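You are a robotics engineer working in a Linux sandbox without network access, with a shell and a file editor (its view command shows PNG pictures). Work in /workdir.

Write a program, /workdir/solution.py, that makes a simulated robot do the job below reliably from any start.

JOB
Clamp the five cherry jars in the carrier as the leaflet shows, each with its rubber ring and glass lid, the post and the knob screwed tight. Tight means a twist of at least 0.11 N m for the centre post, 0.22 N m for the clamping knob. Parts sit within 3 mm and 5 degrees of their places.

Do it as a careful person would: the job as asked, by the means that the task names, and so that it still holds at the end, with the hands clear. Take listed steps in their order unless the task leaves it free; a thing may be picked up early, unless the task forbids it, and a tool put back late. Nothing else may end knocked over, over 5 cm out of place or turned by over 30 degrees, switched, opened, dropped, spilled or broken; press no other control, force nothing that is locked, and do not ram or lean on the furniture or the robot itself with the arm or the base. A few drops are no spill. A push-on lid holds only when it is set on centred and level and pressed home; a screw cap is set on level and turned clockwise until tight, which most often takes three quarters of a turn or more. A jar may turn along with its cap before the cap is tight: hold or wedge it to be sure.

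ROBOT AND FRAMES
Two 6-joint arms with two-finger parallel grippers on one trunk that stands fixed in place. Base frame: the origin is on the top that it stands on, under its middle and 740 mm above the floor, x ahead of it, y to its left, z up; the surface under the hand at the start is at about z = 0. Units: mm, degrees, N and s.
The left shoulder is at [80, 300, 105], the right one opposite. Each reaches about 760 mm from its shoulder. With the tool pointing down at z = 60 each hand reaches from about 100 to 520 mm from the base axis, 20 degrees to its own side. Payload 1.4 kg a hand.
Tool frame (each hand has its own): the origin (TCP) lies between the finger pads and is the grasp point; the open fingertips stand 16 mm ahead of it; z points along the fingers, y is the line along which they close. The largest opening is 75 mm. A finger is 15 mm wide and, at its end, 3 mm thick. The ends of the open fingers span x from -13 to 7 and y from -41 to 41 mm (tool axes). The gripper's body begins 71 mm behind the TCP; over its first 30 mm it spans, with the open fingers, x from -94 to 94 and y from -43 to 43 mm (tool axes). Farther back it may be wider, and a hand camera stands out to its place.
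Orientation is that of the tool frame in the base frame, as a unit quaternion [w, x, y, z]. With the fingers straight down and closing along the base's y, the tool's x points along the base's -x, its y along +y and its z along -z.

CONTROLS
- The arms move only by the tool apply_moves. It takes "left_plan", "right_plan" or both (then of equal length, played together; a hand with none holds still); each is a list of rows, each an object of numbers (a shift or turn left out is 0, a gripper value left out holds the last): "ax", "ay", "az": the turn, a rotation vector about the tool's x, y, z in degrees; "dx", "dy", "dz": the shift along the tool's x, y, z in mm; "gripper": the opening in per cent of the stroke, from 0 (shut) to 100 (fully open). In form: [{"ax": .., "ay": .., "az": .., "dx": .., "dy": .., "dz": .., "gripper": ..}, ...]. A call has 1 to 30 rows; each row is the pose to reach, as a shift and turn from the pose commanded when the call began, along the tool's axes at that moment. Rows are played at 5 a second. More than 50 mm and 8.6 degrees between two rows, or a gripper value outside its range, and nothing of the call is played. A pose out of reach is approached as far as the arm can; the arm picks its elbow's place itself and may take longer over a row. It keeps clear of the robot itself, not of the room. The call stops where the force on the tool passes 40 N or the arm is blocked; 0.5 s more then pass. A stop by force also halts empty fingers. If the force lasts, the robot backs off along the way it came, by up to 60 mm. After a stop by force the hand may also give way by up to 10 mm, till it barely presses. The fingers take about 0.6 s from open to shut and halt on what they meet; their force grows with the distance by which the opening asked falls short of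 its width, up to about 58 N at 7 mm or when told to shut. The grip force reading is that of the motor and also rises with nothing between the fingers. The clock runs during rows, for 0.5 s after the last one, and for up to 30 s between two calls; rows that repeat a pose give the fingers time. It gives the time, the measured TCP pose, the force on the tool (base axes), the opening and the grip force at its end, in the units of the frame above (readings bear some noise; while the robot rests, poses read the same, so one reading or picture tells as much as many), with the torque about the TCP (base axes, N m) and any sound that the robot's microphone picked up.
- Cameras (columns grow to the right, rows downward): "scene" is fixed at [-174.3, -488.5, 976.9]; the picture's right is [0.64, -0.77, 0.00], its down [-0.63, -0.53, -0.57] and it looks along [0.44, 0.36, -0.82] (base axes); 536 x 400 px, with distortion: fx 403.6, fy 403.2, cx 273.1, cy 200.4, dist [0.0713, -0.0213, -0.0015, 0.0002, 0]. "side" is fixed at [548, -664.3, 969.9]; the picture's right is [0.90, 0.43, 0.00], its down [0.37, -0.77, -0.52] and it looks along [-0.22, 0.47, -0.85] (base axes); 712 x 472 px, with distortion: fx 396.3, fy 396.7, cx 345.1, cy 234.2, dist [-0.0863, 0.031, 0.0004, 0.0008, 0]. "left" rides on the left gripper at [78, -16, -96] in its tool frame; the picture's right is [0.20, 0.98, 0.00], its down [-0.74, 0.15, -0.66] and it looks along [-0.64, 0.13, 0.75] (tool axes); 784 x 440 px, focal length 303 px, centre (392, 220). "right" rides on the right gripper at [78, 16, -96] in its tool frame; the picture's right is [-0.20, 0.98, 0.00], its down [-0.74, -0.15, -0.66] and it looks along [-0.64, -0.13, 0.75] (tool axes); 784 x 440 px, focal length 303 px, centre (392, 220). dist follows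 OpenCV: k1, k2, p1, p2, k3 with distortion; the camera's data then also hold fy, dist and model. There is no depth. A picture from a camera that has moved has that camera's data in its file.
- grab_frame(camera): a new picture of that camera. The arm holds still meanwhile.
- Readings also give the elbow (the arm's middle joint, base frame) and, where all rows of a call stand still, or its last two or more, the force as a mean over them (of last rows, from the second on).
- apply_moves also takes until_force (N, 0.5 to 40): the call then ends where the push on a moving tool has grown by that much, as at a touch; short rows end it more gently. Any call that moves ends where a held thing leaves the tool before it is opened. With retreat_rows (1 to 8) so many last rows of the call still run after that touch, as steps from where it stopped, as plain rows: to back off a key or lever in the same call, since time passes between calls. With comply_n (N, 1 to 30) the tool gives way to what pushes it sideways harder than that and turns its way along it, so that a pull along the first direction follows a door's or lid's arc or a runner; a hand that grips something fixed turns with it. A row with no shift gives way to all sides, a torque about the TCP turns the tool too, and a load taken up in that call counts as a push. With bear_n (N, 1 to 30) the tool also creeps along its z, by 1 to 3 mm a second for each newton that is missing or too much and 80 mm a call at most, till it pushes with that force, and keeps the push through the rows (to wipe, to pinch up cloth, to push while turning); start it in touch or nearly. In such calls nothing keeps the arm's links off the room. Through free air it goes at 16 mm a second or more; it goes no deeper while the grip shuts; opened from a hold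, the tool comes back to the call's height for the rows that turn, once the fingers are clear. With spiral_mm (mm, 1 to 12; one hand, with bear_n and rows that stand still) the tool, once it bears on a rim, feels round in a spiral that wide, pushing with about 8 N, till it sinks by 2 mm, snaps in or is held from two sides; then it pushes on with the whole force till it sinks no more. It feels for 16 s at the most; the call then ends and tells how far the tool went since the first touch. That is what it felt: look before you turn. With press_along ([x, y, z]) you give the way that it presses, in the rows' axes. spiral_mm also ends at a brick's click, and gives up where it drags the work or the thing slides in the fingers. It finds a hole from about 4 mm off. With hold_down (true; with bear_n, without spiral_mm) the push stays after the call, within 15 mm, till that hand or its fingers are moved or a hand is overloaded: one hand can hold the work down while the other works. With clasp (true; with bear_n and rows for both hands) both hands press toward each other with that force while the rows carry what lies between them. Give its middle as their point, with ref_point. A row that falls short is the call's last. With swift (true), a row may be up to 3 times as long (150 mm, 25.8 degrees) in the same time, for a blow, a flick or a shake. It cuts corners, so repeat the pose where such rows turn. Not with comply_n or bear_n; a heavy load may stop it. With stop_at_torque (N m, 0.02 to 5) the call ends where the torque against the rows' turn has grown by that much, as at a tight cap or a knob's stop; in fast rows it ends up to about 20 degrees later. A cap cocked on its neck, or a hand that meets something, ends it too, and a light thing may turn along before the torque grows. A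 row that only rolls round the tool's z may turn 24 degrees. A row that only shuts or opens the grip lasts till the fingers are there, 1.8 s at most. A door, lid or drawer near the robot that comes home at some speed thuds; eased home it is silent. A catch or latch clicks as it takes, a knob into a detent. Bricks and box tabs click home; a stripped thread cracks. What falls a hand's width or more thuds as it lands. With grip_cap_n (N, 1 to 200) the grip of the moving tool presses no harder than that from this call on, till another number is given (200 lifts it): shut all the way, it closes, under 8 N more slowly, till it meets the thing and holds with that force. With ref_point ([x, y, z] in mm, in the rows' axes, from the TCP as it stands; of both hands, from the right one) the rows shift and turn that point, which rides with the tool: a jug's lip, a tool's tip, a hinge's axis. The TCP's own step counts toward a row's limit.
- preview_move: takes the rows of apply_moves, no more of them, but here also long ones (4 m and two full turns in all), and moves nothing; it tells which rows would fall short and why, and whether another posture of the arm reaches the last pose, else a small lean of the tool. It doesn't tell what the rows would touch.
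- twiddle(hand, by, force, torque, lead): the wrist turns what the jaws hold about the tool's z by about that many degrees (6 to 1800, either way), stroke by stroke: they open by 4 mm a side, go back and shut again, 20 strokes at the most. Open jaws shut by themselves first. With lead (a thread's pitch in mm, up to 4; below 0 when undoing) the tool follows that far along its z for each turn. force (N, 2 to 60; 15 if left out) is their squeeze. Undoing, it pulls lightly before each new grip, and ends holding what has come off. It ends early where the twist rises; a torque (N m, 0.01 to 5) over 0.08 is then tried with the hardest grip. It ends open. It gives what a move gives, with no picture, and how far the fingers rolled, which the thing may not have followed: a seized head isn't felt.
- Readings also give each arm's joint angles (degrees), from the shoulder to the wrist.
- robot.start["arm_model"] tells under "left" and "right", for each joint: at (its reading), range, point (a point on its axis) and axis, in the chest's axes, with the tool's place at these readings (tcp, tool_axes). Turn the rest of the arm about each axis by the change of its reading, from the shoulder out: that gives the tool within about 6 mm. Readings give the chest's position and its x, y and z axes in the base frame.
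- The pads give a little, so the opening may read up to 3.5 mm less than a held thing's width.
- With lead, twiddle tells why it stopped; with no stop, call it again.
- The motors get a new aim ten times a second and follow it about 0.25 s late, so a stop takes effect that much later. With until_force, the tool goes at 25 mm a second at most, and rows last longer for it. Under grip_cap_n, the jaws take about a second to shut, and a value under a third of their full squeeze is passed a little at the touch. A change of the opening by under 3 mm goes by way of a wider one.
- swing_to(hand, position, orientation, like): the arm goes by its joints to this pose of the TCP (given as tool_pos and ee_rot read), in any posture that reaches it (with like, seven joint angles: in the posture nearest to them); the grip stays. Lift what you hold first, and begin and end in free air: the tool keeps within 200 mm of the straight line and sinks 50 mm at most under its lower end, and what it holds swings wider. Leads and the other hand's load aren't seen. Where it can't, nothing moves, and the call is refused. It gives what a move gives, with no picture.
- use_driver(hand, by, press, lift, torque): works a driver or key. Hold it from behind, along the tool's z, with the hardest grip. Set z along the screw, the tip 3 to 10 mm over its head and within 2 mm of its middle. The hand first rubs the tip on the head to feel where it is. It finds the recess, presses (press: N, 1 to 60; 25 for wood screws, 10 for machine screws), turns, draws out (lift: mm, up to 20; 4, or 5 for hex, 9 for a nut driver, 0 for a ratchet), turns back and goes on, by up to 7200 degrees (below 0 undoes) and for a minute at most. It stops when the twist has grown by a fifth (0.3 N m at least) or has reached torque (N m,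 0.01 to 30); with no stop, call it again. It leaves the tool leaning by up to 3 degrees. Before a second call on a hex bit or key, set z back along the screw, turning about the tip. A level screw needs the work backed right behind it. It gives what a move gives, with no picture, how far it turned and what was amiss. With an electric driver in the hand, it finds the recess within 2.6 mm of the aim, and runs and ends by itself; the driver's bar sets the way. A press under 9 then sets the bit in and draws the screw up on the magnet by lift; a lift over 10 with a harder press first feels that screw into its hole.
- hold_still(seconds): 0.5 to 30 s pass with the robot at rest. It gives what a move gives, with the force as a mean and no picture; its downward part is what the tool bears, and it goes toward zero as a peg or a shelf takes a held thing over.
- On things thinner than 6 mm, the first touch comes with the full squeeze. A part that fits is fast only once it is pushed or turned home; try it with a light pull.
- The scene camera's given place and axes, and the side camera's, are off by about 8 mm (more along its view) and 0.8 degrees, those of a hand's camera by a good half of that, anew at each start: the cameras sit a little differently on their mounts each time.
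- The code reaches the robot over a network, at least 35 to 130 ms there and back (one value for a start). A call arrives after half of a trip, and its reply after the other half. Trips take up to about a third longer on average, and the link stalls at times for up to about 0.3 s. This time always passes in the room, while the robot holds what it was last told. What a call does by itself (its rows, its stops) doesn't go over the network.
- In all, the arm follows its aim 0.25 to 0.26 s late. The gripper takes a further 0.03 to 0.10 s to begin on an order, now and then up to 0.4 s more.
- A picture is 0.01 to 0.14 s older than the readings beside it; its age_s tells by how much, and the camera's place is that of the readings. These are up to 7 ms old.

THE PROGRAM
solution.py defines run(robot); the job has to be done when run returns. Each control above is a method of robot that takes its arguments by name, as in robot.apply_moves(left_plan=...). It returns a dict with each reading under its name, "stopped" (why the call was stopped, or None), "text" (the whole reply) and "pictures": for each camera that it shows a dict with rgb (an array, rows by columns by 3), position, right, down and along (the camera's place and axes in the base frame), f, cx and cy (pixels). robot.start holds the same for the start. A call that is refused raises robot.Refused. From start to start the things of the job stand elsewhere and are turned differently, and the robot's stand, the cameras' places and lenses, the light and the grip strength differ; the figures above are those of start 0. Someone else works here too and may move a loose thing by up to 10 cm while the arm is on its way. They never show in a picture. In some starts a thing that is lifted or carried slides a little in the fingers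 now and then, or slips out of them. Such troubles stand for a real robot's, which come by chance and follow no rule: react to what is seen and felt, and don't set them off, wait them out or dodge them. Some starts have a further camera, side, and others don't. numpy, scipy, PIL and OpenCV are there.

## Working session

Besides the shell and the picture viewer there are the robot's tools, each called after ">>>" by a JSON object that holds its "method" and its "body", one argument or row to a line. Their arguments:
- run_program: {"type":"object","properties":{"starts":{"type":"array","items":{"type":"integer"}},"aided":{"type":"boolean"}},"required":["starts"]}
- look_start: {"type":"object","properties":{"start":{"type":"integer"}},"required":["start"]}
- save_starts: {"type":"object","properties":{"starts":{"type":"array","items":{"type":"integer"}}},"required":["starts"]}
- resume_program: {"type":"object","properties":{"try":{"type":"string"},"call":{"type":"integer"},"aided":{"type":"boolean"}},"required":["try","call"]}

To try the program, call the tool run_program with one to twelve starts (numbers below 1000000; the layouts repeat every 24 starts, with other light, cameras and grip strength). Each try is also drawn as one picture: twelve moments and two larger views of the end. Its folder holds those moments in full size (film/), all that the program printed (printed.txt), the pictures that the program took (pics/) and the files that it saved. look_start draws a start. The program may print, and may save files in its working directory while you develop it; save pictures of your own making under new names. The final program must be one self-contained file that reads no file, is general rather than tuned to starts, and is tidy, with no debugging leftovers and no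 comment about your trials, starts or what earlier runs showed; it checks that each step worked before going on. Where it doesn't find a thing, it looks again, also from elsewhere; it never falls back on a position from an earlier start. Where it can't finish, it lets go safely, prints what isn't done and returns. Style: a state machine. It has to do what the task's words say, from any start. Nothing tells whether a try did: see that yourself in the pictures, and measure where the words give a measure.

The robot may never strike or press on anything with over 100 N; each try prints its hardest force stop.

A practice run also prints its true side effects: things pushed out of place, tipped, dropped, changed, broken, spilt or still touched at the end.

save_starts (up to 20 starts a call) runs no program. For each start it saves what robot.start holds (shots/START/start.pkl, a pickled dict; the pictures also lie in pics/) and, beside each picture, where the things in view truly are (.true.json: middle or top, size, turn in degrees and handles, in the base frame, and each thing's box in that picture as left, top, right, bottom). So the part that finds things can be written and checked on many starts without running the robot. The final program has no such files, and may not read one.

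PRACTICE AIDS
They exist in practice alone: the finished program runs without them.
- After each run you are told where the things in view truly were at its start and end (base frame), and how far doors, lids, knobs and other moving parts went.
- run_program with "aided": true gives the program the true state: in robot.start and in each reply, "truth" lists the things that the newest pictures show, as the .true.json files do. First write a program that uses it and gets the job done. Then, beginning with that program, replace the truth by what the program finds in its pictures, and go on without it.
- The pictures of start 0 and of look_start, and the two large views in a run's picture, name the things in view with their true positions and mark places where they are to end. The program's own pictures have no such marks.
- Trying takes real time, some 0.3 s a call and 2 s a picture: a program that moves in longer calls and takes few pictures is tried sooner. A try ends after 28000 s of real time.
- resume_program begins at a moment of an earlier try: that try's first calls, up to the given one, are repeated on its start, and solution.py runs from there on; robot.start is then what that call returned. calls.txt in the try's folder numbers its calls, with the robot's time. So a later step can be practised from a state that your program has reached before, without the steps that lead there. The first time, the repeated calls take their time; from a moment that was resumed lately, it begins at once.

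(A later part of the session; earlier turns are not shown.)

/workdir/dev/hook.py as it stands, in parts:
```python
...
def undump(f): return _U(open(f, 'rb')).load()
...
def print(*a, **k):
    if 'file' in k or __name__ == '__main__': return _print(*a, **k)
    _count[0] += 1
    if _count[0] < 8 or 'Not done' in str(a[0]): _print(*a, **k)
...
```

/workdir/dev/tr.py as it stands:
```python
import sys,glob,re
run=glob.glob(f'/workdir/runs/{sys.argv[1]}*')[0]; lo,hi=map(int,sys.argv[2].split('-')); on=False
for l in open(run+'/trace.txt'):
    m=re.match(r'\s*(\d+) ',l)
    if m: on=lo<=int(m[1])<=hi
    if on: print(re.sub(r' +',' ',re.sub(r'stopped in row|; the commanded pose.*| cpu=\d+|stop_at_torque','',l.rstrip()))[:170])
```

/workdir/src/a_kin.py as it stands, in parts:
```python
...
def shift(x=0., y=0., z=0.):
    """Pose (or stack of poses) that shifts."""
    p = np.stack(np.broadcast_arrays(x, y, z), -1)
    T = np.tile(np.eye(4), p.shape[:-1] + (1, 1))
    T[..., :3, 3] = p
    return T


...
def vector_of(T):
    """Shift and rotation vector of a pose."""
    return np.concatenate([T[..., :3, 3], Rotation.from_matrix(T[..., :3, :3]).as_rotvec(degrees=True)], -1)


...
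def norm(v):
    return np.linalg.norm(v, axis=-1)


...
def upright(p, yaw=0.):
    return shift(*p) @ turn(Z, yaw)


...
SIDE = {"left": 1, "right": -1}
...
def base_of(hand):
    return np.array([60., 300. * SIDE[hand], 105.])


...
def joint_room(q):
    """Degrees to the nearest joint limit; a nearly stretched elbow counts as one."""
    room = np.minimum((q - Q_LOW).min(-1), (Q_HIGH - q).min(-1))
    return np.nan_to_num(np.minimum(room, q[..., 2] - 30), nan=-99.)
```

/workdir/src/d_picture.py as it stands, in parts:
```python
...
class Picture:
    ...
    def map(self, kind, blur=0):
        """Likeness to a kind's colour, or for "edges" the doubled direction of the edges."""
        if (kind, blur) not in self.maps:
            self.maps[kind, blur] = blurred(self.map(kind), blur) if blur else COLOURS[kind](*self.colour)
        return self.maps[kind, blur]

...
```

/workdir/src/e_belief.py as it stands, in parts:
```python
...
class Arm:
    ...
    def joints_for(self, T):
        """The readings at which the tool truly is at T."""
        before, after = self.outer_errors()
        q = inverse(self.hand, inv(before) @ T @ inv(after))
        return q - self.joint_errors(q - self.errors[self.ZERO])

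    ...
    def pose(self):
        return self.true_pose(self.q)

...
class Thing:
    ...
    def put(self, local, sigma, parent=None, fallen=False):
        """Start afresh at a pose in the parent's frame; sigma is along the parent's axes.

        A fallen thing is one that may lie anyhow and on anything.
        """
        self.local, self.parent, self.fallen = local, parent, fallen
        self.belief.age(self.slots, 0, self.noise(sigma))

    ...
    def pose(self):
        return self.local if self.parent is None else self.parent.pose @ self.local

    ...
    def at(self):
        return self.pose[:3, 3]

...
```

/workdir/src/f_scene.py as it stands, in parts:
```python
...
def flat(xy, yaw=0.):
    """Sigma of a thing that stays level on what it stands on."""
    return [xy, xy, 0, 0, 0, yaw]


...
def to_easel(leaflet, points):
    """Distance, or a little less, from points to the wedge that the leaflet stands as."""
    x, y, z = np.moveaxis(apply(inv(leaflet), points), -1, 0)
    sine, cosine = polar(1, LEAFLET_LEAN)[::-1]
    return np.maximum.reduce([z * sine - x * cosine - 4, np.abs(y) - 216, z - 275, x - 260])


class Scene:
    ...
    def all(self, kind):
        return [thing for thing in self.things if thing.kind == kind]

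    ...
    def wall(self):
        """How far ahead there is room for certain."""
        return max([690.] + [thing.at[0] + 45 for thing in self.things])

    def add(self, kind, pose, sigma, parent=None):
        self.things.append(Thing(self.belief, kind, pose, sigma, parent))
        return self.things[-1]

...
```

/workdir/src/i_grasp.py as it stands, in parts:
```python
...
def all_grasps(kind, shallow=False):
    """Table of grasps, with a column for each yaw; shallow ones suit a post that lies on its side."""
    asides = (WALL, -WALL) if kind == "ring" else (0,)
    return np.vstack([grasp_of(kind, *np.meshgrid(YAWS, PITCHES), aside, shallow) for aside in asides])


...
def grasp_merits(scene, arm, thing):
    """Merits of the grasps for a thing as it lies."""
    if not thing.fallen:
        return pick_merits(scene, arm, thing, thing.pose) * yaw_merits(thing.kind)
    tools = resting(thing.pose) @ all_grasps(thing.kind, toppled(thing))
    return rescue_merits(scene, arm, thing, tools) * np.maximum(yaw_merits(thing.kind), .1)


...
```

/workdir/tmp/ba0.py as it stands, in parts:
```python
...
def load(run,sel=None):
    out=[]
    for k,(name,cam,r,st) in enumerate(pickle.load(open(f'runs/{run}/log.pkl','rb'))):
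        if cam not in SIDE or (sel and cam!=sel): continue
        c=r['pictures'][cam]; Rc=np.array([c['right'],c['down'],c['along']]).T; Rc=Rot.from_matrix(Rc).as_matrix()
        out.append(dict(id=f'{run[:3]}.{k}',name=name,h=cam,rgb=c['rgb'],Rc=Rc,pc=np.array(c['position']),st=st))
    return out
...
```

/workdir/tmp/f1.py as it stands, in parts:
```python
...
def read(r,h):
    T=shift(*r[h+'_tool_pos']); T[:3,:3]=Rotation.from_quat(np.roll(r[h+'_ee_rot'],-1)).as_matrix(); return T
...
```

View /workdir/runs/031_start199/film.png

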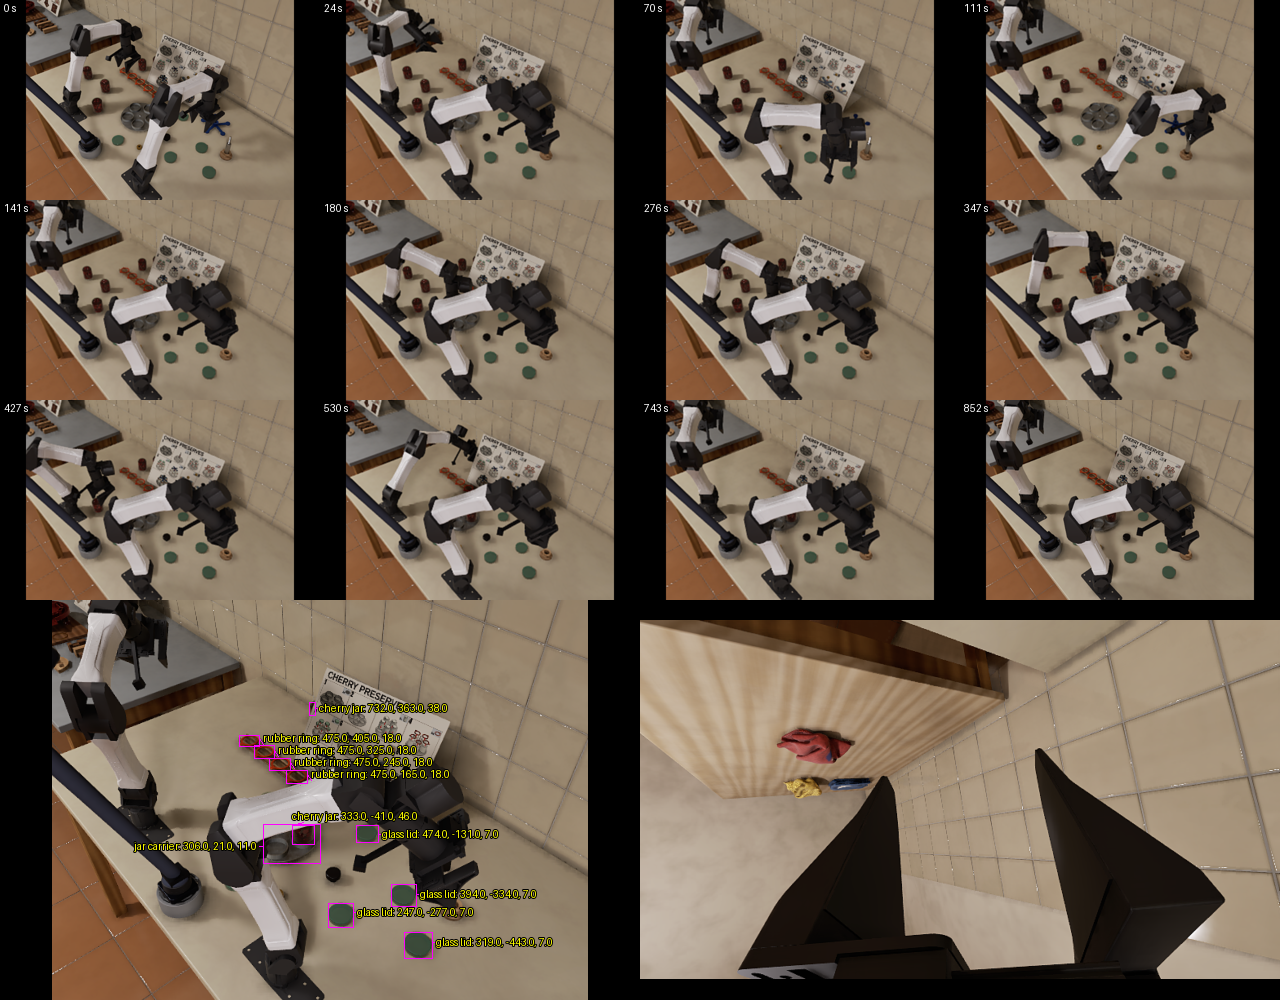

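```bash
cd /workdir && sed -n 243,312p runs/031_start199/trace.txt | cut -c1-220; cat dev/show.py; cat dev/load.py; cat tmp/r1.py
```

```text
244 CHECK jar  t=512 cpu=85
  245 LOOK seen rel[-0.7 0.2 0.7] tilt 0.1 yaw -0 crrrJrJjklP 
OFFSET True [0.7 0.7 0.1 0.0] [250 54 46]y162t0
245 CHOOSE   t=512 cpu=86
245 SEARCH jar  t=512 cpu=87
  246 23r  F[-4 0 -2] Tz 0.03 gap 75.0/0  
  247 LOOK seen  j 
247 CHOOSE   t=520 cpu=88
247 APPROACH jar left at [681 320 -0] pitch 52 -> SPOT[310 460 0] FALLEN tilt 0 t=520 cpu=90
  248 7r hand[-75.1 114.0 68.4 10.4 4.8 12.6] F[1 0 1] Tz 0.02 gap 66.0/0  
  249 LOOK seen hand[-74.0 115.2 67.7 10.7 4.8 12.9] j 
  250 5r hand[-43.0 25.8 39.9 0.5 -0.3 -0.2] F[0 0 1] Tz 0.03 gap 66.0/0  
  251 LOOK seen hand[-42.6 26.9 39.6 0.5 -0.2 -0.1] j 
251 GRASP jar  t=527 cpu=91
  252 8r hand[-13.4 3.5 13.1 -0.5 -0.2 -0.6] F[-4 0 -1] Tz 0.01 gap 66.0/0  
  253 LOOK UNSEEN hand[-13.4 3.5 13.1 -0.5 -0.2 -0.6]  
TROUBLE the jar is not where it was
253 RECOVER jar  t=530 cpu=91
  254 2r rel[371.0 -139.8 -0.0] tilt 0.0 yaw -0 F[0 1 1] Tz 0.01 gap 75.0/0  
  255 7r rel[371.0 -139.8 -0.0] tilt 0.0 yaw -0 F[-2 0 -0] Tz -0.01 gap 75.0/0  
  256 LOOK UNSEEN rel[371.0 -139.8 -0.0] tilt 0.0 yaw -0  
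256 CHOOSE   t=534 cpu=92
256 SEARCH jar  t=534 cpu=92
  257 14r  F[-1 1 -1] Tz 0.00 gap 75.0/0  
  258 LOOK UNSEEN   
258 CHOOSE   t=537 cpu=92
258 SEARCH jar  t=537 cpu=92
  259 12r  F[3 -0 1] Tz 0.00 gap 75.0/0  
  260 LOOK UNSEEN   
LOCATE jar 3 False [681 320 -0] tilt 0 fallen
260 CHOOSE   t=541 cpu=95
260 SEARCH jar  t=541 cpu=95
  261 10r  F[7 1 2] Tz -0.09 gap 75.0/0  
  262 LOOK UNSEEN   
LOCATE jar 4 False [681 320 -0] tilt 0 fallen
262 CHOOSE   t=547 cpu=100
262 SEARCH jar  t=547 cpu=100
  263 8r  F[-1 -1 -1] Tz 0.00 gap 75.0/0  
  264 LOOK UNSEEN  rr 
LOCATE jar 5 True [728 364 0] tilt 0 flat
264 CHOOSE   t=554 cpu=106
264 SEARCH jar  t=554 cpu=106
  265 7r  F[0 0 2] Tz -0.02 gap 75.0/0  
  266 LOOK UNSEEN   
266 CHOOSE   t=562 cpu=106
266 SEARCH jar  t=562 cpu=106
  267 7r  F[2 1 0] Tz -0.03 gap 75.0/0  
  268 LOOK UNSEEN   
LOCATE jar 5 True [776 371 32] tilt 70 fallen
268 CHOOSE   t=564 cpu=112
268 SEARCH jar  t=564 cpu=112
  269 7r  F[-5 -1 -0] Tz 0.05 gap 75.0/0  
  270 LOOK UNSEEN   
270 CHOOSE   t=572 cpu=112
270 SEARCH jar  t=572 cpu=112
  271 4r  F[1 1 0] Tz -0.01 gap 75.0/0  
  272 LOOK UNSEEN   
LOCATE jar 5 False [776 371 32] tilt 70 fallen
272 CHOOSE   t=574 cpu=117
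272 SEARCH jar  t=574 cpu=117
  273 6r  F[-4 -1 -1] Tz 0.02 gap 75.0/0  
  274 LOOK UNSEEN   
LOCATE jar 5 True [788 379 28] tilt 73 fallen
  275 LOOK seen  j 
275 CHOOSE   t=581 cpu=123
275 APPROACH jar left at [788 379 27] pitch 20 -> [259 -21 8] FALLEN tilt 73 t=581 cpu=125
  276 LOOK seen hand[-79.0 -16.3 77.0 36.0 9.3 -31.6] j 
  277 12r hand[-54.9 2.4 29.3 0.1 0.9 -0.5] F[3 -0 0] Tz 0.01 gap 66.0/0  
  278 LOOK UNSEEN hand[-54.9 2.4 29.3 0.1 0.9 -0.5]  
278 GRASP jar  t=593 cpu=126
exec(open('dev/load.py').read())
def replay(f,scale=1,box=(0,0,784,440),do=True,raw=False):
    sc,h,s,tag=undump(f)[:4]; s=unpack(s); arm=sc.arms[h]; pic=sc.picture_of(arm,s)
    if do: sc.follow(arm,pic)
    x0,y0,x1,y1=box; im=cv2.resize(s,None,fx=scale,fy=scale,interpolation=cv2.INTER_CUBIC)
    view=inv(arm.pose@arm.mount)
    for t in sc.things*(not raw):
        T=view@t.pose
        if T[2,3]<-50 or norm(T[:3,3])>500: continue
        o=Outline(pic,t.kind,T,[(u.kind,view@u.pose) for u in sc.things if u is not t and norm(u.at-t.at)<150])
        if len(o.points): draw(im,o,scale,(0,255,255) if t.seen else (255,0,255))
    return lab(im[int(y0*scale):int(y1*scale),int(x0*scale):int(x1*scale)],f'{f[-8:-4]} {tag}')
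if __name__=='__main__':
    run=glob.glob(f'runs/{sys.argv[1]}*')[0]; fs=sorted(glob.glob(run+'/look*.pkl'))
    a=sys.argv[2]; raw='r' in a; a=a.strip('r')
    if '-' in a: lo,hi=map(int,a.split('-')); fs=[f for f in fs if lo<=int(f[-8:-4])<=hi]
    elif a!='all': fs=[f for f in fs if int(f[-8:-4]) in map(int,a.split(','))]
    scale=float(sys.argv[3]) if len(sys.argv)>3 else 1; box=eval(sys.argv[4]) if len(sys.argv)>4 else (150,0,650,400)
    sheet([replay(f,scale,box,raw=raw) for f in fs],max(int(1620/((box[2]-box[0])*scale)),1),'tmp/a.png'); print([f[-8:-4] for f in fs])
import os; os.environ['OMP_NUM_THREADS']='1'; os.environ['OPENBLAS_NUM_THREADS']='1'
import json,pickle,time,glob,sys
for _f in sorted(glob.glob('src/[ab]_*.py'))+sorted(glob.glob('src/[c-z]_*.py'))+['dev/viz.py','dev/hook.py']: exec(compile(open('/workdir/'+_f).read(),_f,'exec'))
np.set_printoptions(precision=2,suppress=True,linewidth=170)
def draw(im,ol,scale=1,col=None):
    for (x,y),s in zip(ol.pixels,ol.coloured): cv2.circle(im,(int(round((x+.5)*scale-.5)),int(round((y+.5)*scale-.5))),0 if scale<2.5 else 1,col or((0,255,255) if s else (255,0,255)),-1)
def crop(rgb,ols,t='',S=380):
    p=np.vstack([o.pixels for o in ols]); c=(p.min(0)+p.max(0))/2; w=max((p.max(0)-p.min(0)).max()*1.25,50); k=S/w
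    im=cv2.warpAffine(rgb,np.array([[k,0,S/2-k*c[0]],[0,k,S/2-k*c[1]]]),(S,S),flags=cv2.INTER_CUBIC)
    for o in ols:
        for q,s in zip(o.pixels,o.coloured): cv2.circle(im,tuple(np.round((q-c)*k+S/2).astype(int).tolist()),1 if k>2 else 0,(0,255,255) if s else (255,0,255),-1)
    return lab(im,t)
def cam_of(p):
    T=shift(*p['position']); T[:3,:3]=Rotation.from_matrix(np.array([p['right'],p['down'],p['along']]).T).as_matrix(); return T
def truth_things(tr):
    out=[]
    for t in tr:
        k=t['name'].split()[1]; p=np.array(list(t['centre'][:2])+[t['foot_top_z'][0]],float); y=t['yaw']
        if k=='ring': p[:2]-=polar(4.5,y)
        if k in('carrier','star'): y+=90
        out.append((k,upright(p,y)))
    return out
def adj(T):
    A=np.zeros((6,6)); R=T[:3,:3]; A[:3,:3]=A[3:,3:]=R; A[:3,3:]=np.radians(np.cross(T[:3,3],R.T).T); return A
def unpack(s):
    if isinstance(s,dict): s=s['rgb']
    return s if s.ndim==3 else cv2.imdecode(s,1)
exec(open('dev/load.py').read())
def shots_of(run,ns,kind,near=None):
    shots=[]
    for n in ns:
        sc,h,s,tag=undump(f'runs/{run}/look{n:04d}.pkl')[:4]; s=unpack(s); arm=sc.arms[h]
        sc.follow(arm,sc.picture_of(arm,s)); shots.append((h,arm.gap,arm.camera,s))
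        if len(shots)==1:
            first=min((t for t in sc.all(kind) if not t.placed),key=(lambda t:t.credit) if near is None else (lambda t: norm(t.at[:2]-near))); at=first.pose; idx=sc.things.index(first)
    thing=sc.things[idx]; thing.put(upright([*at[:2,3],0]),flat(5),fallen=True); thing.credit=0
    return sc,thing,[Shot(sc.arms[h],*r) for h,*r in shots],at
def test(run,ns,kind,out,near=None):
    sc,thing,shots,at=shots_of(run,ns,kind,near); t0=time.time()
    views=[view_for(sc,thing,s) for s in shots]; P=np.array(likely_poses(thing,views)); t1=time.time()
    for p,r in zip(P,rating(kind,P,views,1)): 
        if len(sys.argv)>2: print('  ',fmt(apply(p,np.array([[0,0,HEIGHT[kind]/2]])),0),fmt(p[:3,2],2),round(r,2),round(polished(sc,thing,p,views)[0],2),[(f'{f.edge:.2f} {f.agreement:.2f} {f.outline.share:.1f}') for q in [polished(sc,thing,p,views)[1]] for v in views for f in [sc.fit(v.camera,v.picture,kind,q,np.diag(np.array([1,1,1,2,2,2.])**2),thing)] if f.in_view])
    ok=locate(sc,thing,shots); pose=thing.pose; print(run,ns,kind,'from',fmt(at[:3,3],0),'->',None if not ok else (fmt(pose[:3,3]),fmt(pose[:3,2],2),round(tilt_of(pose)),thing.fallen),f'{t1-t0:.1f}s {time.time()-t1:.1f}s',flush=True)
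    show=pose if ok else P[0]
    for v,s in zip(views,shots):
        o=Outline(v.picture,kind,inv(v.camera)@show)
        if len(o.points)>3: out.append(crop(s[3],[o],run[-2:]+('' if ok else ' NONE'),260))
    return sc,thing
if __name__=='__main__':
    out=[]
    for run,ns,kind,*near in eval(sys.argv[1]):
        sc,thing=test(run,ns,kind,out,*near)
        if thing.credit>.5:
            for a in sc.arms.values(): a.held=None
            t0=time.time(); pl=plan_for(sc,[thing],places_for(sc,kind))
            if pl is None: print('   no plan')
            else:
                tool=resting(thing.pose)@pl.grasp
                print('   plan',round(pl.merit,3),pl.arm.hand,'pitch',round(tilt_of(pl.grasp@DOWN)),'tool z',fmt(tool[:3,2],2),'y',fmt(tool[:3,1],2),'TUMBLE' if pl.place is None else 'SPOT' if pl.place.holder is None else 'direct',f'{time.time()-t0:.1f}s')
                if pl.place is None:
                    t0=time.time(); pl.arm.q=pl.arm.joints_for(tool); thing.put(inv(pl.grasp),flat(1),pl.arm); pl.arm.held=thing; d=dropping(sc,pl.arm,thing); L=d@thing.local
                    print('   drop at',fmt(d[:3,3],0),'tool z',fmt(d[:3,2],2),'load z',fmt(L[:3,2],2),'lowest',apply(L,skin(kind))[:,2].min().round(),f'{time.time()-t0:.1f}s')
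    sheet(out,6,'tmp/a.png')
```

```bash
cd /workdir && cat > tmp/u1.py <<'E'
exec(open('dev/load.py').read())
rows=[]
for f in sorted(glob.glob('runs/0*/ck00*_choose.pkl')):
    run=f.split('/')[1]
    if rows and rows[-1][0]==run: continue
    try: job,n,name=undump(f)
    except Exception as e: continue
    if n>50: continue
    sc=job.scene
    d=[(min(norm((t.at-base_of(h))[:2]) for h in SIDE),t.kind,t.at[:2].round(),float(to_easel(sc.leaflet,t.at[None]+[0,0,40])[0])) for t in sc.things]
    rows.append((run,sorted(d,key=lambda r:-r[0])[:2]))
seen=set()
for run,d in sorted(rows,key=lambda r:int(r[0].split('start')[1])%24):
    s=int(run.split('start')[1])
    if s in seen: continue
    seen.add(s); print(s%24,s,[(round(a),k,list(map(int,p)),round(e)) for a,k,p,e in d])
E
timeout 500 python tmp/u1.py
```

```text
0 0 [(637, 'jar', [694, 239], 75), (603, 'lid', [649, -429], 161)]
0 24 [(638, 'jar', [696, 246], 78), (607, 'lid', [655, -422], 158)]
0 48 [(638, 'jar', [696, 244], 76), (603, 'lid', [650, -425], 161)]
0 96 [(639, 'jar', [697, 243], 75), (603, 'lid', [650, -426], 162)]
1 25 [(550, 'jar', [481, 653], 301), (480, 'knob', [515, 149], 58)]
1 73 [(550, 'jar', [481, 654], 302), (480, 'knob', [515, 149], 58)]
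2 50 [(596, 'lid', [583, -586], 218), (528, 'ring', [513, 27], 65)]
2 74 [(595, 'lid', [582, -585], 217), (528, 'ring', [512, 28], 65)]
3 27 [(595, 'lid', [574, -601], 285), (493, 'knob', [492, -63], 78)]
3 75 [(591, 'lid', [567, -604], 288), (488, 'knob', [488, -65], 78)]
4 28 [(539, 'star', [595, -233], 109), (474, 'ring', [482, 85], 78)]
4 76 [(538, 'star', [594, -234], 110), (474, 'ring', [482, 84], 78)]
5 29 [(515, 'ring', [509, -47], 72), (514, 'ring', [499, 32], 80)]
5 53 [(516, 'ring', [500, 30], 76), (514, 'ring', [509, -50], 68)]
5 101 [(514, 'ring', [498, 31], 78), (514, 'ring', [508, -48], 69)]
6 78 [(586, 'jar', [574, 581], 117), (551, 'ring', [483, 653], 189)]
6 198 [(586, 'jar', [573, 584], 120), (551, 'ring', [482, 655], 191)]
7 31 [(620, 'jar', [680, 318], 60), (534, 'jar', [591, 360], 108)]
7 79 [(619, 'jar', [679, 320], 62), (533, 'jar', [589, 360], 109)]
7 199 [(621, 'jar', [680, 320], 56), (533, 'jar', [590, 361], 106)]
8 32 [(585, 'jar', [620, 469], 101), (518, 'ring', [510, 556], 188)]
8 80 [(585, 'jar', [620, 468], 104), (517, 'ring', [510, 555], 191)]
8 200 [(584, 'jar', [619, 467], 103), (516, 'ring', [509, 554], 190)]
9 33 [(481, 'lid', [529, -407], 275), (458, 'ring', [497, 166], 68)]
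9 81 [(483, 'lid', [531, -406], 278), (458, 'ring', [498, 166], 71)]
9 201 [(482, 'lid', [530, -407], 279), (458, 'star', [511, -226], 98)]
10 34 [(528, 'ring', [502, 11], 81), (504, 'stand', [472, -591], 255)]
10 82 [(527, 'ring', [500, 11], 79), (501, 'stand', [468, -591], 255)]
10 202 [(527, 'ring', [501, 12], 82), (502, 'stand', [470, -589], 253)]
11 59 [(479, 'star', [532, -219], 111), (461, 'washer', [515, -376], 268)]
11 107 [(481, 'star', [533, -218], 110), (463, 'washer', [517, -375], 267)]
11 203 [(480, 'star', [533, -217], 109), (462, 'washer', [516, -374], 266)]
12 60 [(492, 'lid', [494, -68], 76), (490, 'ring', [495, 75], 84)]
12 108 [(492, 'lid', [494, -69], 77), (490, 'ring', [495, 74], 84)]
12 204 [(492, 'lid', [494, -69], 76), (490, 'ring', [495, 74], 84)]
13 37 [(580, 'stand', [464, -716], 228), (554, 'jar', [533, 12], 68)]
13 85 [(583, 'stand', [468, -717], 223), (555, 'jar', [534, 11], 70)]
13 205 [(579, 'stand', [463, -715], 227), (554, 'jar', [533, 12], 68)]
14 110 [(624, 'stand', [426, -806], 238), (621, 'jar', [621, -34], 102)]
14 206 [(626, 'stand', [427, -807], 239), (619, 'jar', [619, -34], 102)]
15 63 [(523, 'ring', [510, -33], 74), (520, 'ring', [514, 47], 71)]
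15 87 [(523, 'ring', [511, -34], 74), (521, 'ring', [515, 46], 70)]
15 207 [(522, 'ring', [509, -33], 72), (519, 'ring', [513, 47], 68)]
16 64 [(490, 'ring', [502, 87], 74), (461, 'ring', [501, 167], 75)]
16 88 [(491, 'ring', [502, 87], 78), (461, 'ring', [501, 167], 78)]
16 208 [(491, 'ring', [505, 92], 78), (465, 'stand', [515, -395], 235)]
17 65 [(578, 'jar', [610, 478], 210), (519, 'lid', [498, 21], 70)]
17 113 [(577, 'jar', [609, 476], 212), (519, 'lid', [497, 19], 71)]
17 209 [(576, 'jar', [608, 478], 214), (518, 'lid', [497, 21], 71)]
18 114 [(573, 'jar', [622, 192], 68), (485, 'ring', [468, -38], 73)]
19 67 [(548, 'lid', [604, -231], 163), (534, 'washer', [533, 52], 39)]
19 115 [(547, 'lid', [603, -230], 162), (533, 'washer', [532, 52], 40)]
20 68 [(615, 'jar', [646, 487], 72), (584, 'lid', [631, -179], 161)]
20 116 [(616, 'jar', [647, 487], 76), (583, 'lid', [630, -178], 157)]
21 69 [(537, 'jar', [580, 434], 114), (487, 'knob', [465, 30], 77)]
21 117 [(542, 'jar', [585, 433], 113), (484, 'knob', [464, 35], 82)]
22 70 [(555, 'lid', [615, -307], 139), (525, 'washer', [519, 45], 55)]
22 118 [(555, 'lid', [615, -306], 142), (523, 'washer', [518, 46], 52)]
23 119 [(601, 'jar', [658, 358], 190), (523, 'ring', [511, 35], 70)]
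```

```bash
cd /workdir && timeout 200 python dev/show.py 031_start199 247,249,251,253,256,262,264,266,268,274r 0.68 "(0,0,784,440)"
```

```text
['0247', '0249', '0251', '0253', '0256', '0262', '0264', '0266', '0268', '0274']
```

View /workdir/tmp/a.png

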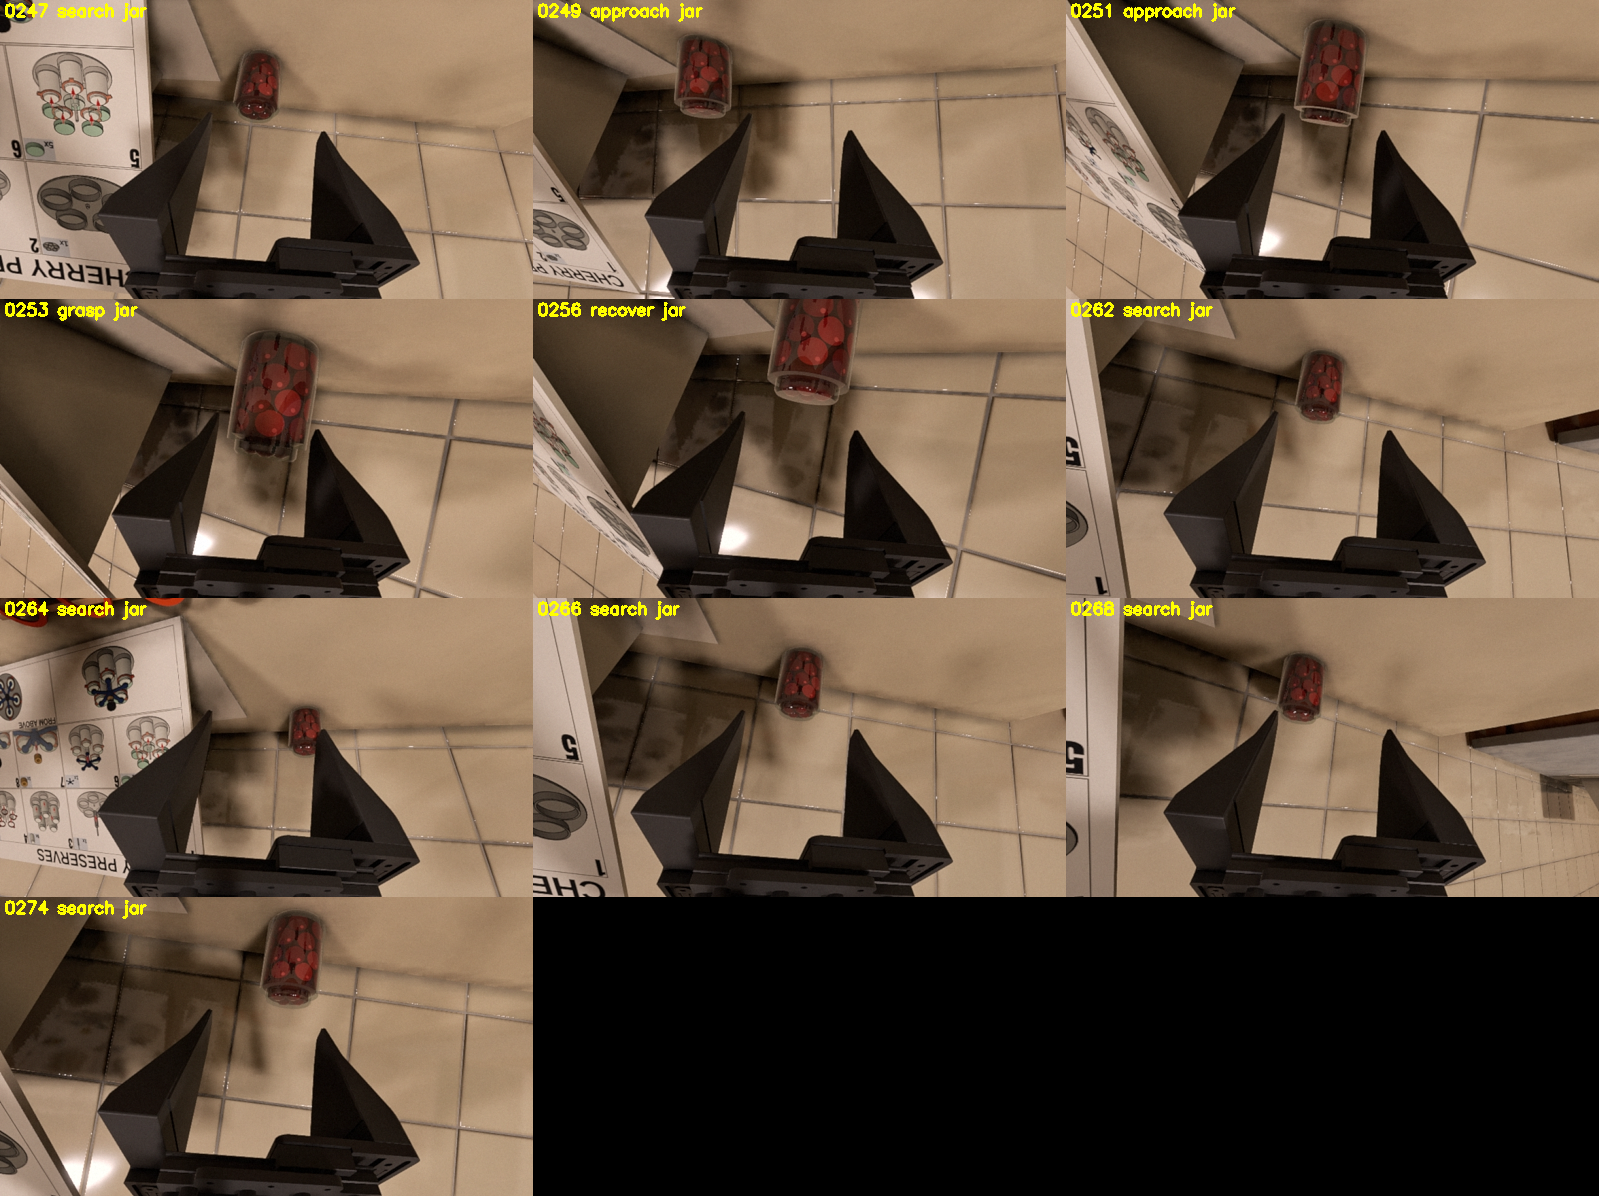

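```bash
cd /workdir && cat > tmp/u2.py <<'E'
exec(open('dev/load.py').read())
job,n,name=undump('runs/031_start199/ck0245_choose.pkl')
sc=job.scene
jar=[t for t in sc.all('jar') if t.at[0]>600][0]
print(vector_of(sc.leaflet), sc.wall(), jar.at)
arm=sc.arms['left']
for at in ([681,320],[732,363],[700,400],[720,450],[750,400],[770,380]):
    jar.put(upright([*at,0]),flat(2)); jar.credit=2
    for fallen in (False,True):
        jar.fallen=fallen
        t=grasp_merits(sc,arm,jar); print(at,round(norm(np.array(at)-[60,300])),fallen,t.max(1))
    tools=jar.pose@all_grasps('jar'); print('   reach',joint_room(arm.joints_for(tools)).max(1), 'up48',joint_room(arm.joints_for(shift(z=48)@tools)).max(1)[-3:])
E
timeout 200 python tmp/u2.py
```

```text
[540.66  31.82   0.     0.     0.     6.  ] 726.182350295868 [681.18 320.28  -0.  ]
[681, 320] 621 False [0. 0. 0. 0. 0. 0. 0. 0. 0. 0. 0. 0.]
[681, 320] 621 True [0.   0.   0.   0.   0.   0.   0.   0.   0.   0.   0.   0.62]
   reach [-10.52 -19.36 -35.15 -99.   -99.   -99.   -99.   -99.   -99.   -99.    21.91  38.17] up48 [-99.     7.94  29.86]
[732, 363] 675 False [0. 0. 0. 0. 0. 0. 0. 0. 0. 0. 0. 0.]
[732, 363] 675 True [0. 0. 0. 0. 0. 0. 0. 0. 0. 0. 0. 0.]
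   reach [-38.06 -99.   -99.   -99.   -99.   -99.   -99.   -99.   -99.   -99.   -99.    -0.26] up48 [-99. -99. -99.]
[700, 400] 648 False [0.  0.  0.  0.  0.  0.  0.  0.  0.  0.  0.  0.9]
[700, 400] 648 True [0.   0.   0.   0.   0.   0.   0.   0.   0.   0.   0.   0.91]
   reach [-20.95 -32.75 -99.   -99.   -99.   -99.   -99.   -99.   -99.   -99.    -3.93  24.14] up48 [-99.   -99.    12.89]
[720, 450] 677 False [0. 0. 0. 0. 0. 0. 0. 0. 0. 0. 0. 0.]
[720, 450] 677 True [0. 0. 0. 0. 0. 0. 0. 0. 0. 0. 0. 0.]
   reach [-38.37 -99.   -99.   -99.   -99.   -99.   -99.   -99.   -99.   -99.   -99.    -3.04] up48 [-99. -99. -99.]
[750, 400] 697 False [0. 0. 0. 0. 0. 0. 0. 0. 0. 0. 0. 0.]
[750, 400] 697 True [0. 0. 0. 0. 0. 0. 0. 0. 0. 0. 0. 0.]
   reach [-99. -99. -99. -99. -99. -99. -99. -99. -99. -99. -99. -99.] up48 [-99. -99. -99.]
[770, 380] 714 False [0. 0. 0. 0. 0. 0. 0. 0. 0. 0. 0. 0.]
[770, 380] 714 True [0. 0. 0. 0. 0. 0. 0. 0. 0. 0. 0. 0.]
   reach [-99. -99. -99. -99. -99. -99. -99. -99. -99. -99. -99. -99.] up48 [-99. -99. -99.]
```

```bash
cd /workdir && python dev/tr.py 031_start200 55-125 | cut -c1-190 | head -110
```

```text
 55 2r hand[-0.1 0.1 -1.6 -0.0 -0.1 0.1] F[-1 1 1] Tz -0.03 gap 17.6/53
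 56 5r rel[125.6 -467.0 24.1] tilt 0.4 yaw -32 F[0 1 -2] Tz -0.01 gap 17.6/53
 57 LOOK seen rel[125.2 -467.4 24.0] tilt 0.6 yaw -25 lwlsp inhand[-0.9 -0.1 -1.9 2.3 0.6 -6.3]
57 CARRY post t=116
 58 24r rel[59.4 -50.9 98.8] tilt 5.0 yaw 17 F[-1 0 -2] Tz -0.02 gap 17.6/53
 59 LOOK seen STRAYED-post rel[59.7 -56.1 99.0] tilt 5.1 yaw 19 clllswrklp inhand[-0.7 -0.1 -2.6 3.5 -2.1 -7.5]
 60 6r rel[-0.7 0.2 36.5] tilt 0.8 yaw 29 F[0 1 -1] Tz 0.02 gap 17.6/53
 61 LOOK seen rel[-0.0 -0.4 36.3] tilt 0.8 yaw 29 cllrkrp inhand[-0.7 -0.1 -2.6 3.6 -2.1 -7.8]
 62 6r rel[-0.4 0.7 11.3] tilt 0.4 yaw 29 F[2 3 -2] Tz 0.01 gap 17.6/53
 63 LOOK seen rel[-2.0 1.6 10.1] tilt 0.5 yaw 29 cllrp inhand[-0.5 -0.1 -2.8 3.6 -2.1 -7.8]
63 SEAT post t=127
 64 4r rel[-0.8 0.6 11.5] tilt 0.2 yaw 29 F[2 3 -1] Tz 0.01 gap 17.6/53
 65 3r rel[-0.7 0.1 10.6] tilt 0.1 yaw 29 F[2 4 -1] Tz 0.06 gap 17.6/53
 66 4r rel[-0.9 -0.1 8.3] tilt 0.7 yaw 29 F[2 2 2] Tz 0.01 gap 17.6/53
 67 LOOK seen rel[-0.5 -0.2 9.0] tilt 0.7 yaw 29 cllrp inhand[-0.5 -0.1 -2.8 3.7 -2.1 -7.9]
 68 4r rel[1.4 1.5 14.8] tilt 0.9 yaw 29 F[-2 -2 -3] Tz 0.02 gap 17.6/54
 69 LOOK seen rel[1.1 1.5 14.9] tilt 0.9 yaw 29 cllrp inhand[-0.4 -0.1 -2.9 3.7 -2.1 -7.9]
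 70 4r rel[0.6 0.2 12.9] tilt 0.2 yaw 29 F[0 0 -1] Tz 0.00 gap 17.6/53
 71 3r rel[-1.2 -1.7 9.6] tilt 0.4 yaw 29 F[-0 -1 -2] Tz 0.02 gap 17.6/54
 72 4r rel[-1.2 -1.1 7.6] tilt 0.4 yaw 29 F[-4 -4 0] Tz 0.06 gap 17.6/53
 73 LOOK seen STRAYED-carrier rel[1.0 -2.2 8.4] tilt 0.4 yaw 29 cllrkp inhand[-0.3 -0.1 -2.9 3.7 -2.1 -8.0]
 74 4r rel[2.9 -0.6 11.8] tilt 0.1 yaw 29 F[-1 -2 -3] Tz 0.03 gap 17.6/53
 75 LOOK seen rel[2.4 -0.6 11.4] tilt 0.2 yaw 29 cllrp inhand[-0.3 -0.1 -3.0 3.7 -2.1 -8.0]
 76 3r rel[0.8 -1.0 9.7] tilt 0.1 yaw 29 F[3 3 0] Tz 0.03 gap 17.6/53
 77 3r rel[-0.1 -0.6 9.6] tilt 0.2 yaw 29 F[1 1 -2] Tz 0.03 gap 17.6/53
 78 4r rel[-0.4 -0.4 8.9] tilt 0.2 yaw 29 F[4 1 4] Tz -0.01 gap 17.6/53
 79 LOOK seen rel[0.5 -0.9 9.1] tilt 0.2 yaw 29 cllrp inhand[-0.3 -0.0 -3.0 3.7 -2.1 -8.0]
 80 4r rel[1.0 0.7 15.2] tilt 0.5 yaw 29 F[-2 -2 -3] Tz 0.03 gap 17.6/53
 81 LOOK seen rel[0.6 1.1 15.3] tilt 0.5 yaw 29 cllrkp inhand[-0.3 -0.0 -3.0 3.7 -2.1 -8.0]
 82 4r rel[-1.6 -0.8 9.7] tilt 0.5 yaw 28 F[0 -0 -1] Tz 0.00 gap 17.6/53
 83 3r rel[1.3 0.9 12.2] tilt 0.1 yaw 29 F[-4 -3 -3] Tz 0.00 gap 17.6/53
 84 4r rel[-0.5 1.1 8.5] tilt 0.4 yaw 29 F[3 0 6] Tz -0.05 gap 17.6/53
 85 LOOK seen rel[0.2 0.9 9.2] tilt 0.4 yaw 29 cllrp inhand[-0.3 -0.0 -3.0 3.7 -2.1 -8.0]
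 86 4r rel[1.4 2.0 13.8] tilt 0.4 yaw 29 F[-3 -3 -4] Tz 0.01 gap 17.6/53
 87 LOOK seen rel[1.2 1.8 13.2] tilt 0.4 yaw 29 cllrp inhand[-0.2 -0.0 -3.1 3.7 -2.1 -8.0]
 88 3r rel[0.3 -0.7 9.6] tilt 0.1 yaw 29 F[5 3 2] Tz -0.01 gap 17.6/53
 89 3r rel[-1.3 -0.1 9.8] tilt 0.2 yaw 29 F[-1 -2 -2] Tz -0.02 gap 17.6/53
 90 4r rel[-1.8 0.1 8.8] tilt 0.1 yaw 29 F[0 -2 3] Tz -0.02 gap 17.6/53
 91 LOOK seen rel[-1.4 -0.0 9.3] tilt 0.1 yaw 29 cllrp inhand[-0.2 -0.0 -3.1 3.7 -2.1 -8.1]
 92 4r rel[-0.8 0.1 13.7] tilt 0.1 yaw 29 F[-2 -4 -3] Tz 0.00 gap 17.6/54
 93 LOOK seen rel[-1.4 0.2 13.4] tilt 0.1 yaw 29 cllrp inhand[-0.2 -0.0 -3.1 3.7 -2.1 -8.1]
 94 3r rel[-0.9 -1.1 11.0] tilt 0.3 yaw 29 F[-0 -0 -1] Tz -0.03 gap 17.6/53
 95 3r rel[0.4 -1.2 10.5] tilt 0.2 yaw 29 F[-3 -3 -2] Tz -0.02 gap 17.6/53
 96 4r rel[-1.4 0.9 8.8] tilt 1.2 yaw 29 F[-0 -2 3] Tz -0.01 gap 17.6/53
 97 LOOK seen rel[-0.9 0.9 9.5] tilt 1.2 yaw 29 cllrp inhand[-0.1 -0.0 -3.2 3.8 -2.2 -8.1]
 98 4r rel[1.6 1.5 12.0] tilt 0.6 yaw 29 F[-2 -2 -3] Tz 0.01 gap 17.6/54
 99 LOOK seen rel[1.3 1.1 11.0] tilt 0.5 yaw 29 cllrp inhand[-0.1 -0.0 -3.2 3.8 -2.2 -8.1]
TROUBLE the post does not go on
99 RECOVER post t=169
 100 5r rel[0.7 1.1 31.6] tilt 0.4 yaw 29 F[-2 -2 -3] Tz 0.03 gap 17.6/53
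 101 LOOK seen rel[1.1 0.9 31.7] tilt 0.5 yaw 29 cllrkrp inhand[-0.1 -0.0 -3.2 3.8 -2.2 -8.1]
101 CARRY post t=171
 102 LOOK seen rel[1.1 0.9 31.7] tilt 0.5 yaw 29 cllrkrp inhand[-0.1 -0.0 -3.2 3.8 -2.2 -8.1]
 103 4r rel[1.8 -0.1 35.0] tilt 0.7 yaw 36 F[-3 -4 -3] Tz -0.03 gap 17.6/53
 104 LOOK seen rel[0.3 0.2 35.1] tilt 0.9 yaw 36 clllwrrlp inhand[-0.1 -0.0 -3.3 3.8 -2.2 -8.1]
 105 6r rel[0.6 -0.5 13.8] tilt 0.6 yaw 36 F[-3 -4 -3] Tz -0.02 gap 17.6/52
 106 LOOK seen rel[-0.2 0.0 13.7] tilt 0.7 yaw 36 clllwrlp inhand[-0.1 -0.0 -3.3 3.8 -2.2 -8.2]
106 SEAT post t=177
 107 3r rel[-0.8 -0.9 10.2] tilt 0.3 yaw 36 F[3 4 1] Tz -0.03 gap 17.6/52
 108 3r rel[-0.9 0.4 10.2] tilt 0.1 yaw 36 F[4 4 -2] Tz -0.02 gap 17.6/53
 109 4r rel[-0.8 1.3 9.2] tilt 0.8 yaw 36 F[4 1 4] Tz 0.01 gap 17.6/53
 110 LOOK seen rel[1.1 0.4 9.6] tilt 0.9 yaw 36 cllwrp inhand[-0.0 -0.0 -3.3 3.8 -2.2 -8.2]
 111 4r rel[2.7 1.1 15.6] tilt 0.8 yaw 36 F[-0 -0 -2] Tz 0.00 gap 17.6/53
 112 LOOK seen rel[2.7 0.9 15.4] tilt 0.7 yaw 36 clllwrrp inhand[-0.0 -0.0 -3.3 3.8 -2.2 -8.2]
 113 4r rel[0.7 -1.2 10.2] tilt 0.5 yaw 36 F[-0 -0 -1] Tz 0.02 gap 17.6/53
 114 3r rel[-0.6 -0.5 7.6] tilt 0.5 yaw 36 F[5 3 0] Tz 0.03 gap 17.6/53
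 115 3r rel[0.3 -0.9 6.8] tilt 0.3 yaw 35 F[4 3 2] Tz -0.04 gap 17.6/53
 116 LOOK seen rel[-0.1 -0.7 6.6] tilt 0.3 yaw 35 cllwrp inhand[-0.0 -0.0 -3.3 3.8 -2.2 -8.2]
116 RELEASE post t=189
 117 2r rel[-1.5 0.5 6.0] tilt 0.3 yaw 36 F[2 2 1] Tz -0.02 gap 28.8/0
 118 5r rel[0.0 0.0 6.0] tilt 0.0 yaw 36 F[-4 -3 -1] Tz -0.03 gap 28.8/0
118 CHECK post t=193
 119 LOOK seen rel[-0.0 -0.0 6.1] tilt 0.1 yaw 36 cllwrrlp
OFFSET True [0.0 6.1 0.1 0.0]
119 CHOOSE t=193
119 STRADDLE post t=193
 120 26r hand[-23.4 -676.3 241.7] yaw -45 z 12.4 carrier[326.1 150.4 -0.1] F[1 -1 3] Tz 0.01 gap 28.8/0
 121 23r hand[5.0 -1.2 38.0] yaw 6 z 12.4 carrier[326.1 150.4 -0.1] F[-3 2 -1] Tz -0.04 gap 43.2/0
 122 LOOK seen hand[7.4 -0.5 39.2] yaw 6 z 11.6 carrier[325.8 150.3 -0.1] clsrkrrrrjjP
 123 7r hand[-1.8 0.5 5.7] yaw 6 z 11.6 carrier[325.8 150.3 -0.1] F[0 0 2] Tz -0.01 gap 43.2/0
 124 LOOK seen hand[-0.8 0.8 5.7] yaw 6 z 11.7 carrier[325.8 150.2 -0.1] clsrkrrrjP
124 TIGHTEN post left pitch 0 43..-151 t=207
 125 3r hand[-0.1 -0.9 -0.1] yaw 6 z 11.7 carrier[325.8 150.2 -0.1] F[2 0 1] Tz -0.06 gap 43.2/0
```

```bash
cd /workdir && grep -n -B22 -A14 "TROUBLE the knob cannot" runs/031_start201/trace.txt | cut -c1-190 | head -90
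```

```text
703-  602 3r rel[-0.1 -0.4 2.5] tilt 0.5 yaw 122 F[-2 -3 -2] Tz 0.02 gap 21.4/21  
704-602 RELEASE washer  t=1041 cpu=208
705-  603 2r rel[0.6 0.3 3.4] tilt 0.6 yaw 122 F[-2 -3 -2] Tz -0.03 gap 33.5/0  
706-  604 6r rel[-0.0 0.0 0.0] tilt 0.0 yaw 0 F[-3 -2 -2] Tz -0.04 gap 33.5/0  
707-604 CHECK washer  t=1044 cpu=208
708-  605 LOOK seen rel[1.1 0.6 0.7] tilt 0.0 yaw -0 LLSwLLP 
709-OFFSET True [1.3 0.7 0.0 0.0] 
710-605 CHOOSE   t=1044 cpu=208
711-605 APPROACH knob right at [370 -114 -0] pitch 20 -> [324 49 122] t=1044 cpu=209
712-  606 20r hand[-8.1 66.8 100.4 -0.7 -12.3 19.0] F[4 2 0] Tz 0.03 gap 59.5/0  
713-  607 LOOK seen hand[-7.5 66.0 100.2 -0.6 -12.4 19.0] LSkRLL 
714-  608 7r hand[-0.0 -0.2 44.0 0.1 -0.2 -0.1] F[2 0 0] Tz 0.01 gap 59.5/0  
715-  609 LOOK seen hand[0.0 -0.2 43.9 0.1 -0.2 -0.1] k 
716-609 GRASP knob  t=1053 cpu=210
717-  610 6r hand[0.8 0.5 14.4 0.2 -0.2 0.1] F[-1 1 1] Tz 0.04 gap 59.5/0  
718-  611 LOOK seen hand[1.0 -0.0 14.6 0.2 -0.2 0.1] k 
719-  612 4r hand[0.1 0.0 0.2 -0.1 0.5 0.1] F[-0 0 1] Tz -0.02 gap 59.5/0  
720-  613 LOOK seen hand[0.3 -0.2 0.2 -0.1 0.6 0.1] k 
721-  614 2r hand[0.1 0.2 -0.6 0.0 0.6 -0.2] F[0 0 0] Tz 0.00 gap 36.4/35  
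722-  615 5r rel[45.6 -163.1 -104.7] tilt 0.2 yaw -0 F[-1 -1 -1] Tz 0.06 gap 36.4/34  
723-  616 LOOK seen rel[45.7 -163.0 -104.9] tilt 1.1 yaw -0 k inhand[0.5 -0.0 -0.3 -0.2 -1.3 -0.4]
724-616 CARRY knob  t=1061 cpu=212
725:TROUBLE the knob cannot be put down as it is held
726-616 RECOVER knob  t=1061 cpu=212
727-  617 4r rel[45.5 -162.8 -92.2] tilt 1.1 yaw -0 F[0 -0 -2] Tz 0.00 gap 36.4/34  
728-  618 LOOK seen rel[45.5 -163.0 -92.4] tilt 1.3 yaw -0 k inhand[0.4 -0.0 -0.1 -0.2 -1.5 -0.4]
729-618 CARRY knob  t=1063 cpu=212
730:TROUBLE the knob cannot be put down as it is held
731-618 RECOVER knob  t=1063 cpu=212
732-  619 4r rel[45.8 -162.8 -81.0] tilt 1.3 yaw -0 F[-0 1 -1] Tz 0.00 gap 36.4/35  
733-  620 LOOK seen rel[45.8 -162.9 -81.2] tilt 1.5 yaw -0 k inhand[0.4 -0.1 -0.0 -0.3 -1.7 -0.4]
734-620 CARRY knob  t=1065 cpu=213
735-  621 LOOK seen rel[60.6 25.8 41.3] tilt 1.8 yaw 0 k inhand[0.3 -0.1 0.1 -0.3 -1.9 -0.4]
736-  622 5r rel[-0.0 0.9 27.4] tilt 0.1 yaw 14 F[3 0 -0] Tz 0.02 gap 36.4/34  
737-  623 LOOK seen rel[-0.9 1.1 28.0] tilt 0.4 yaw 14 kR inhand[0.3 -0.1 0.1 -0.4 -2.0 -0.4]
738-  624 6r rel[-0.8 -0.3 6.9] tilt 0.3 yaw 14 F[-3 -0 -0] Tz -0.02 gap 36.4/34  
739-  625 LOOK seen rel[-0.7 -0.4 6.9] tilt 0.3 yaw 14 k inhand[0.3 -0.1 0.2 -0.4 -2.1 -0.4]
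740-625 SEAT knob  t=1070 cpu=214
741-  626 4r rel[0.2 0.5 1.8] tilt 0.1 yaw 15 F[-1 -0 2] Tz -0.02 gap 36.4/35  
742-  627 3r rel[0.5 0.5 0.1] tilt 0.2 yaw 14 F[1 -0 3] Tz -0.02 gap 36.4/34  
743-  628 LOOK seen rel[0.5 0.5 0.1] tilt 0.1 yaw 14 k inhand[0.2 -0.1 0.2 -0.4 -2.2 -0.4]
744-628 RELEASE knob  t=1073 cpu=214
```

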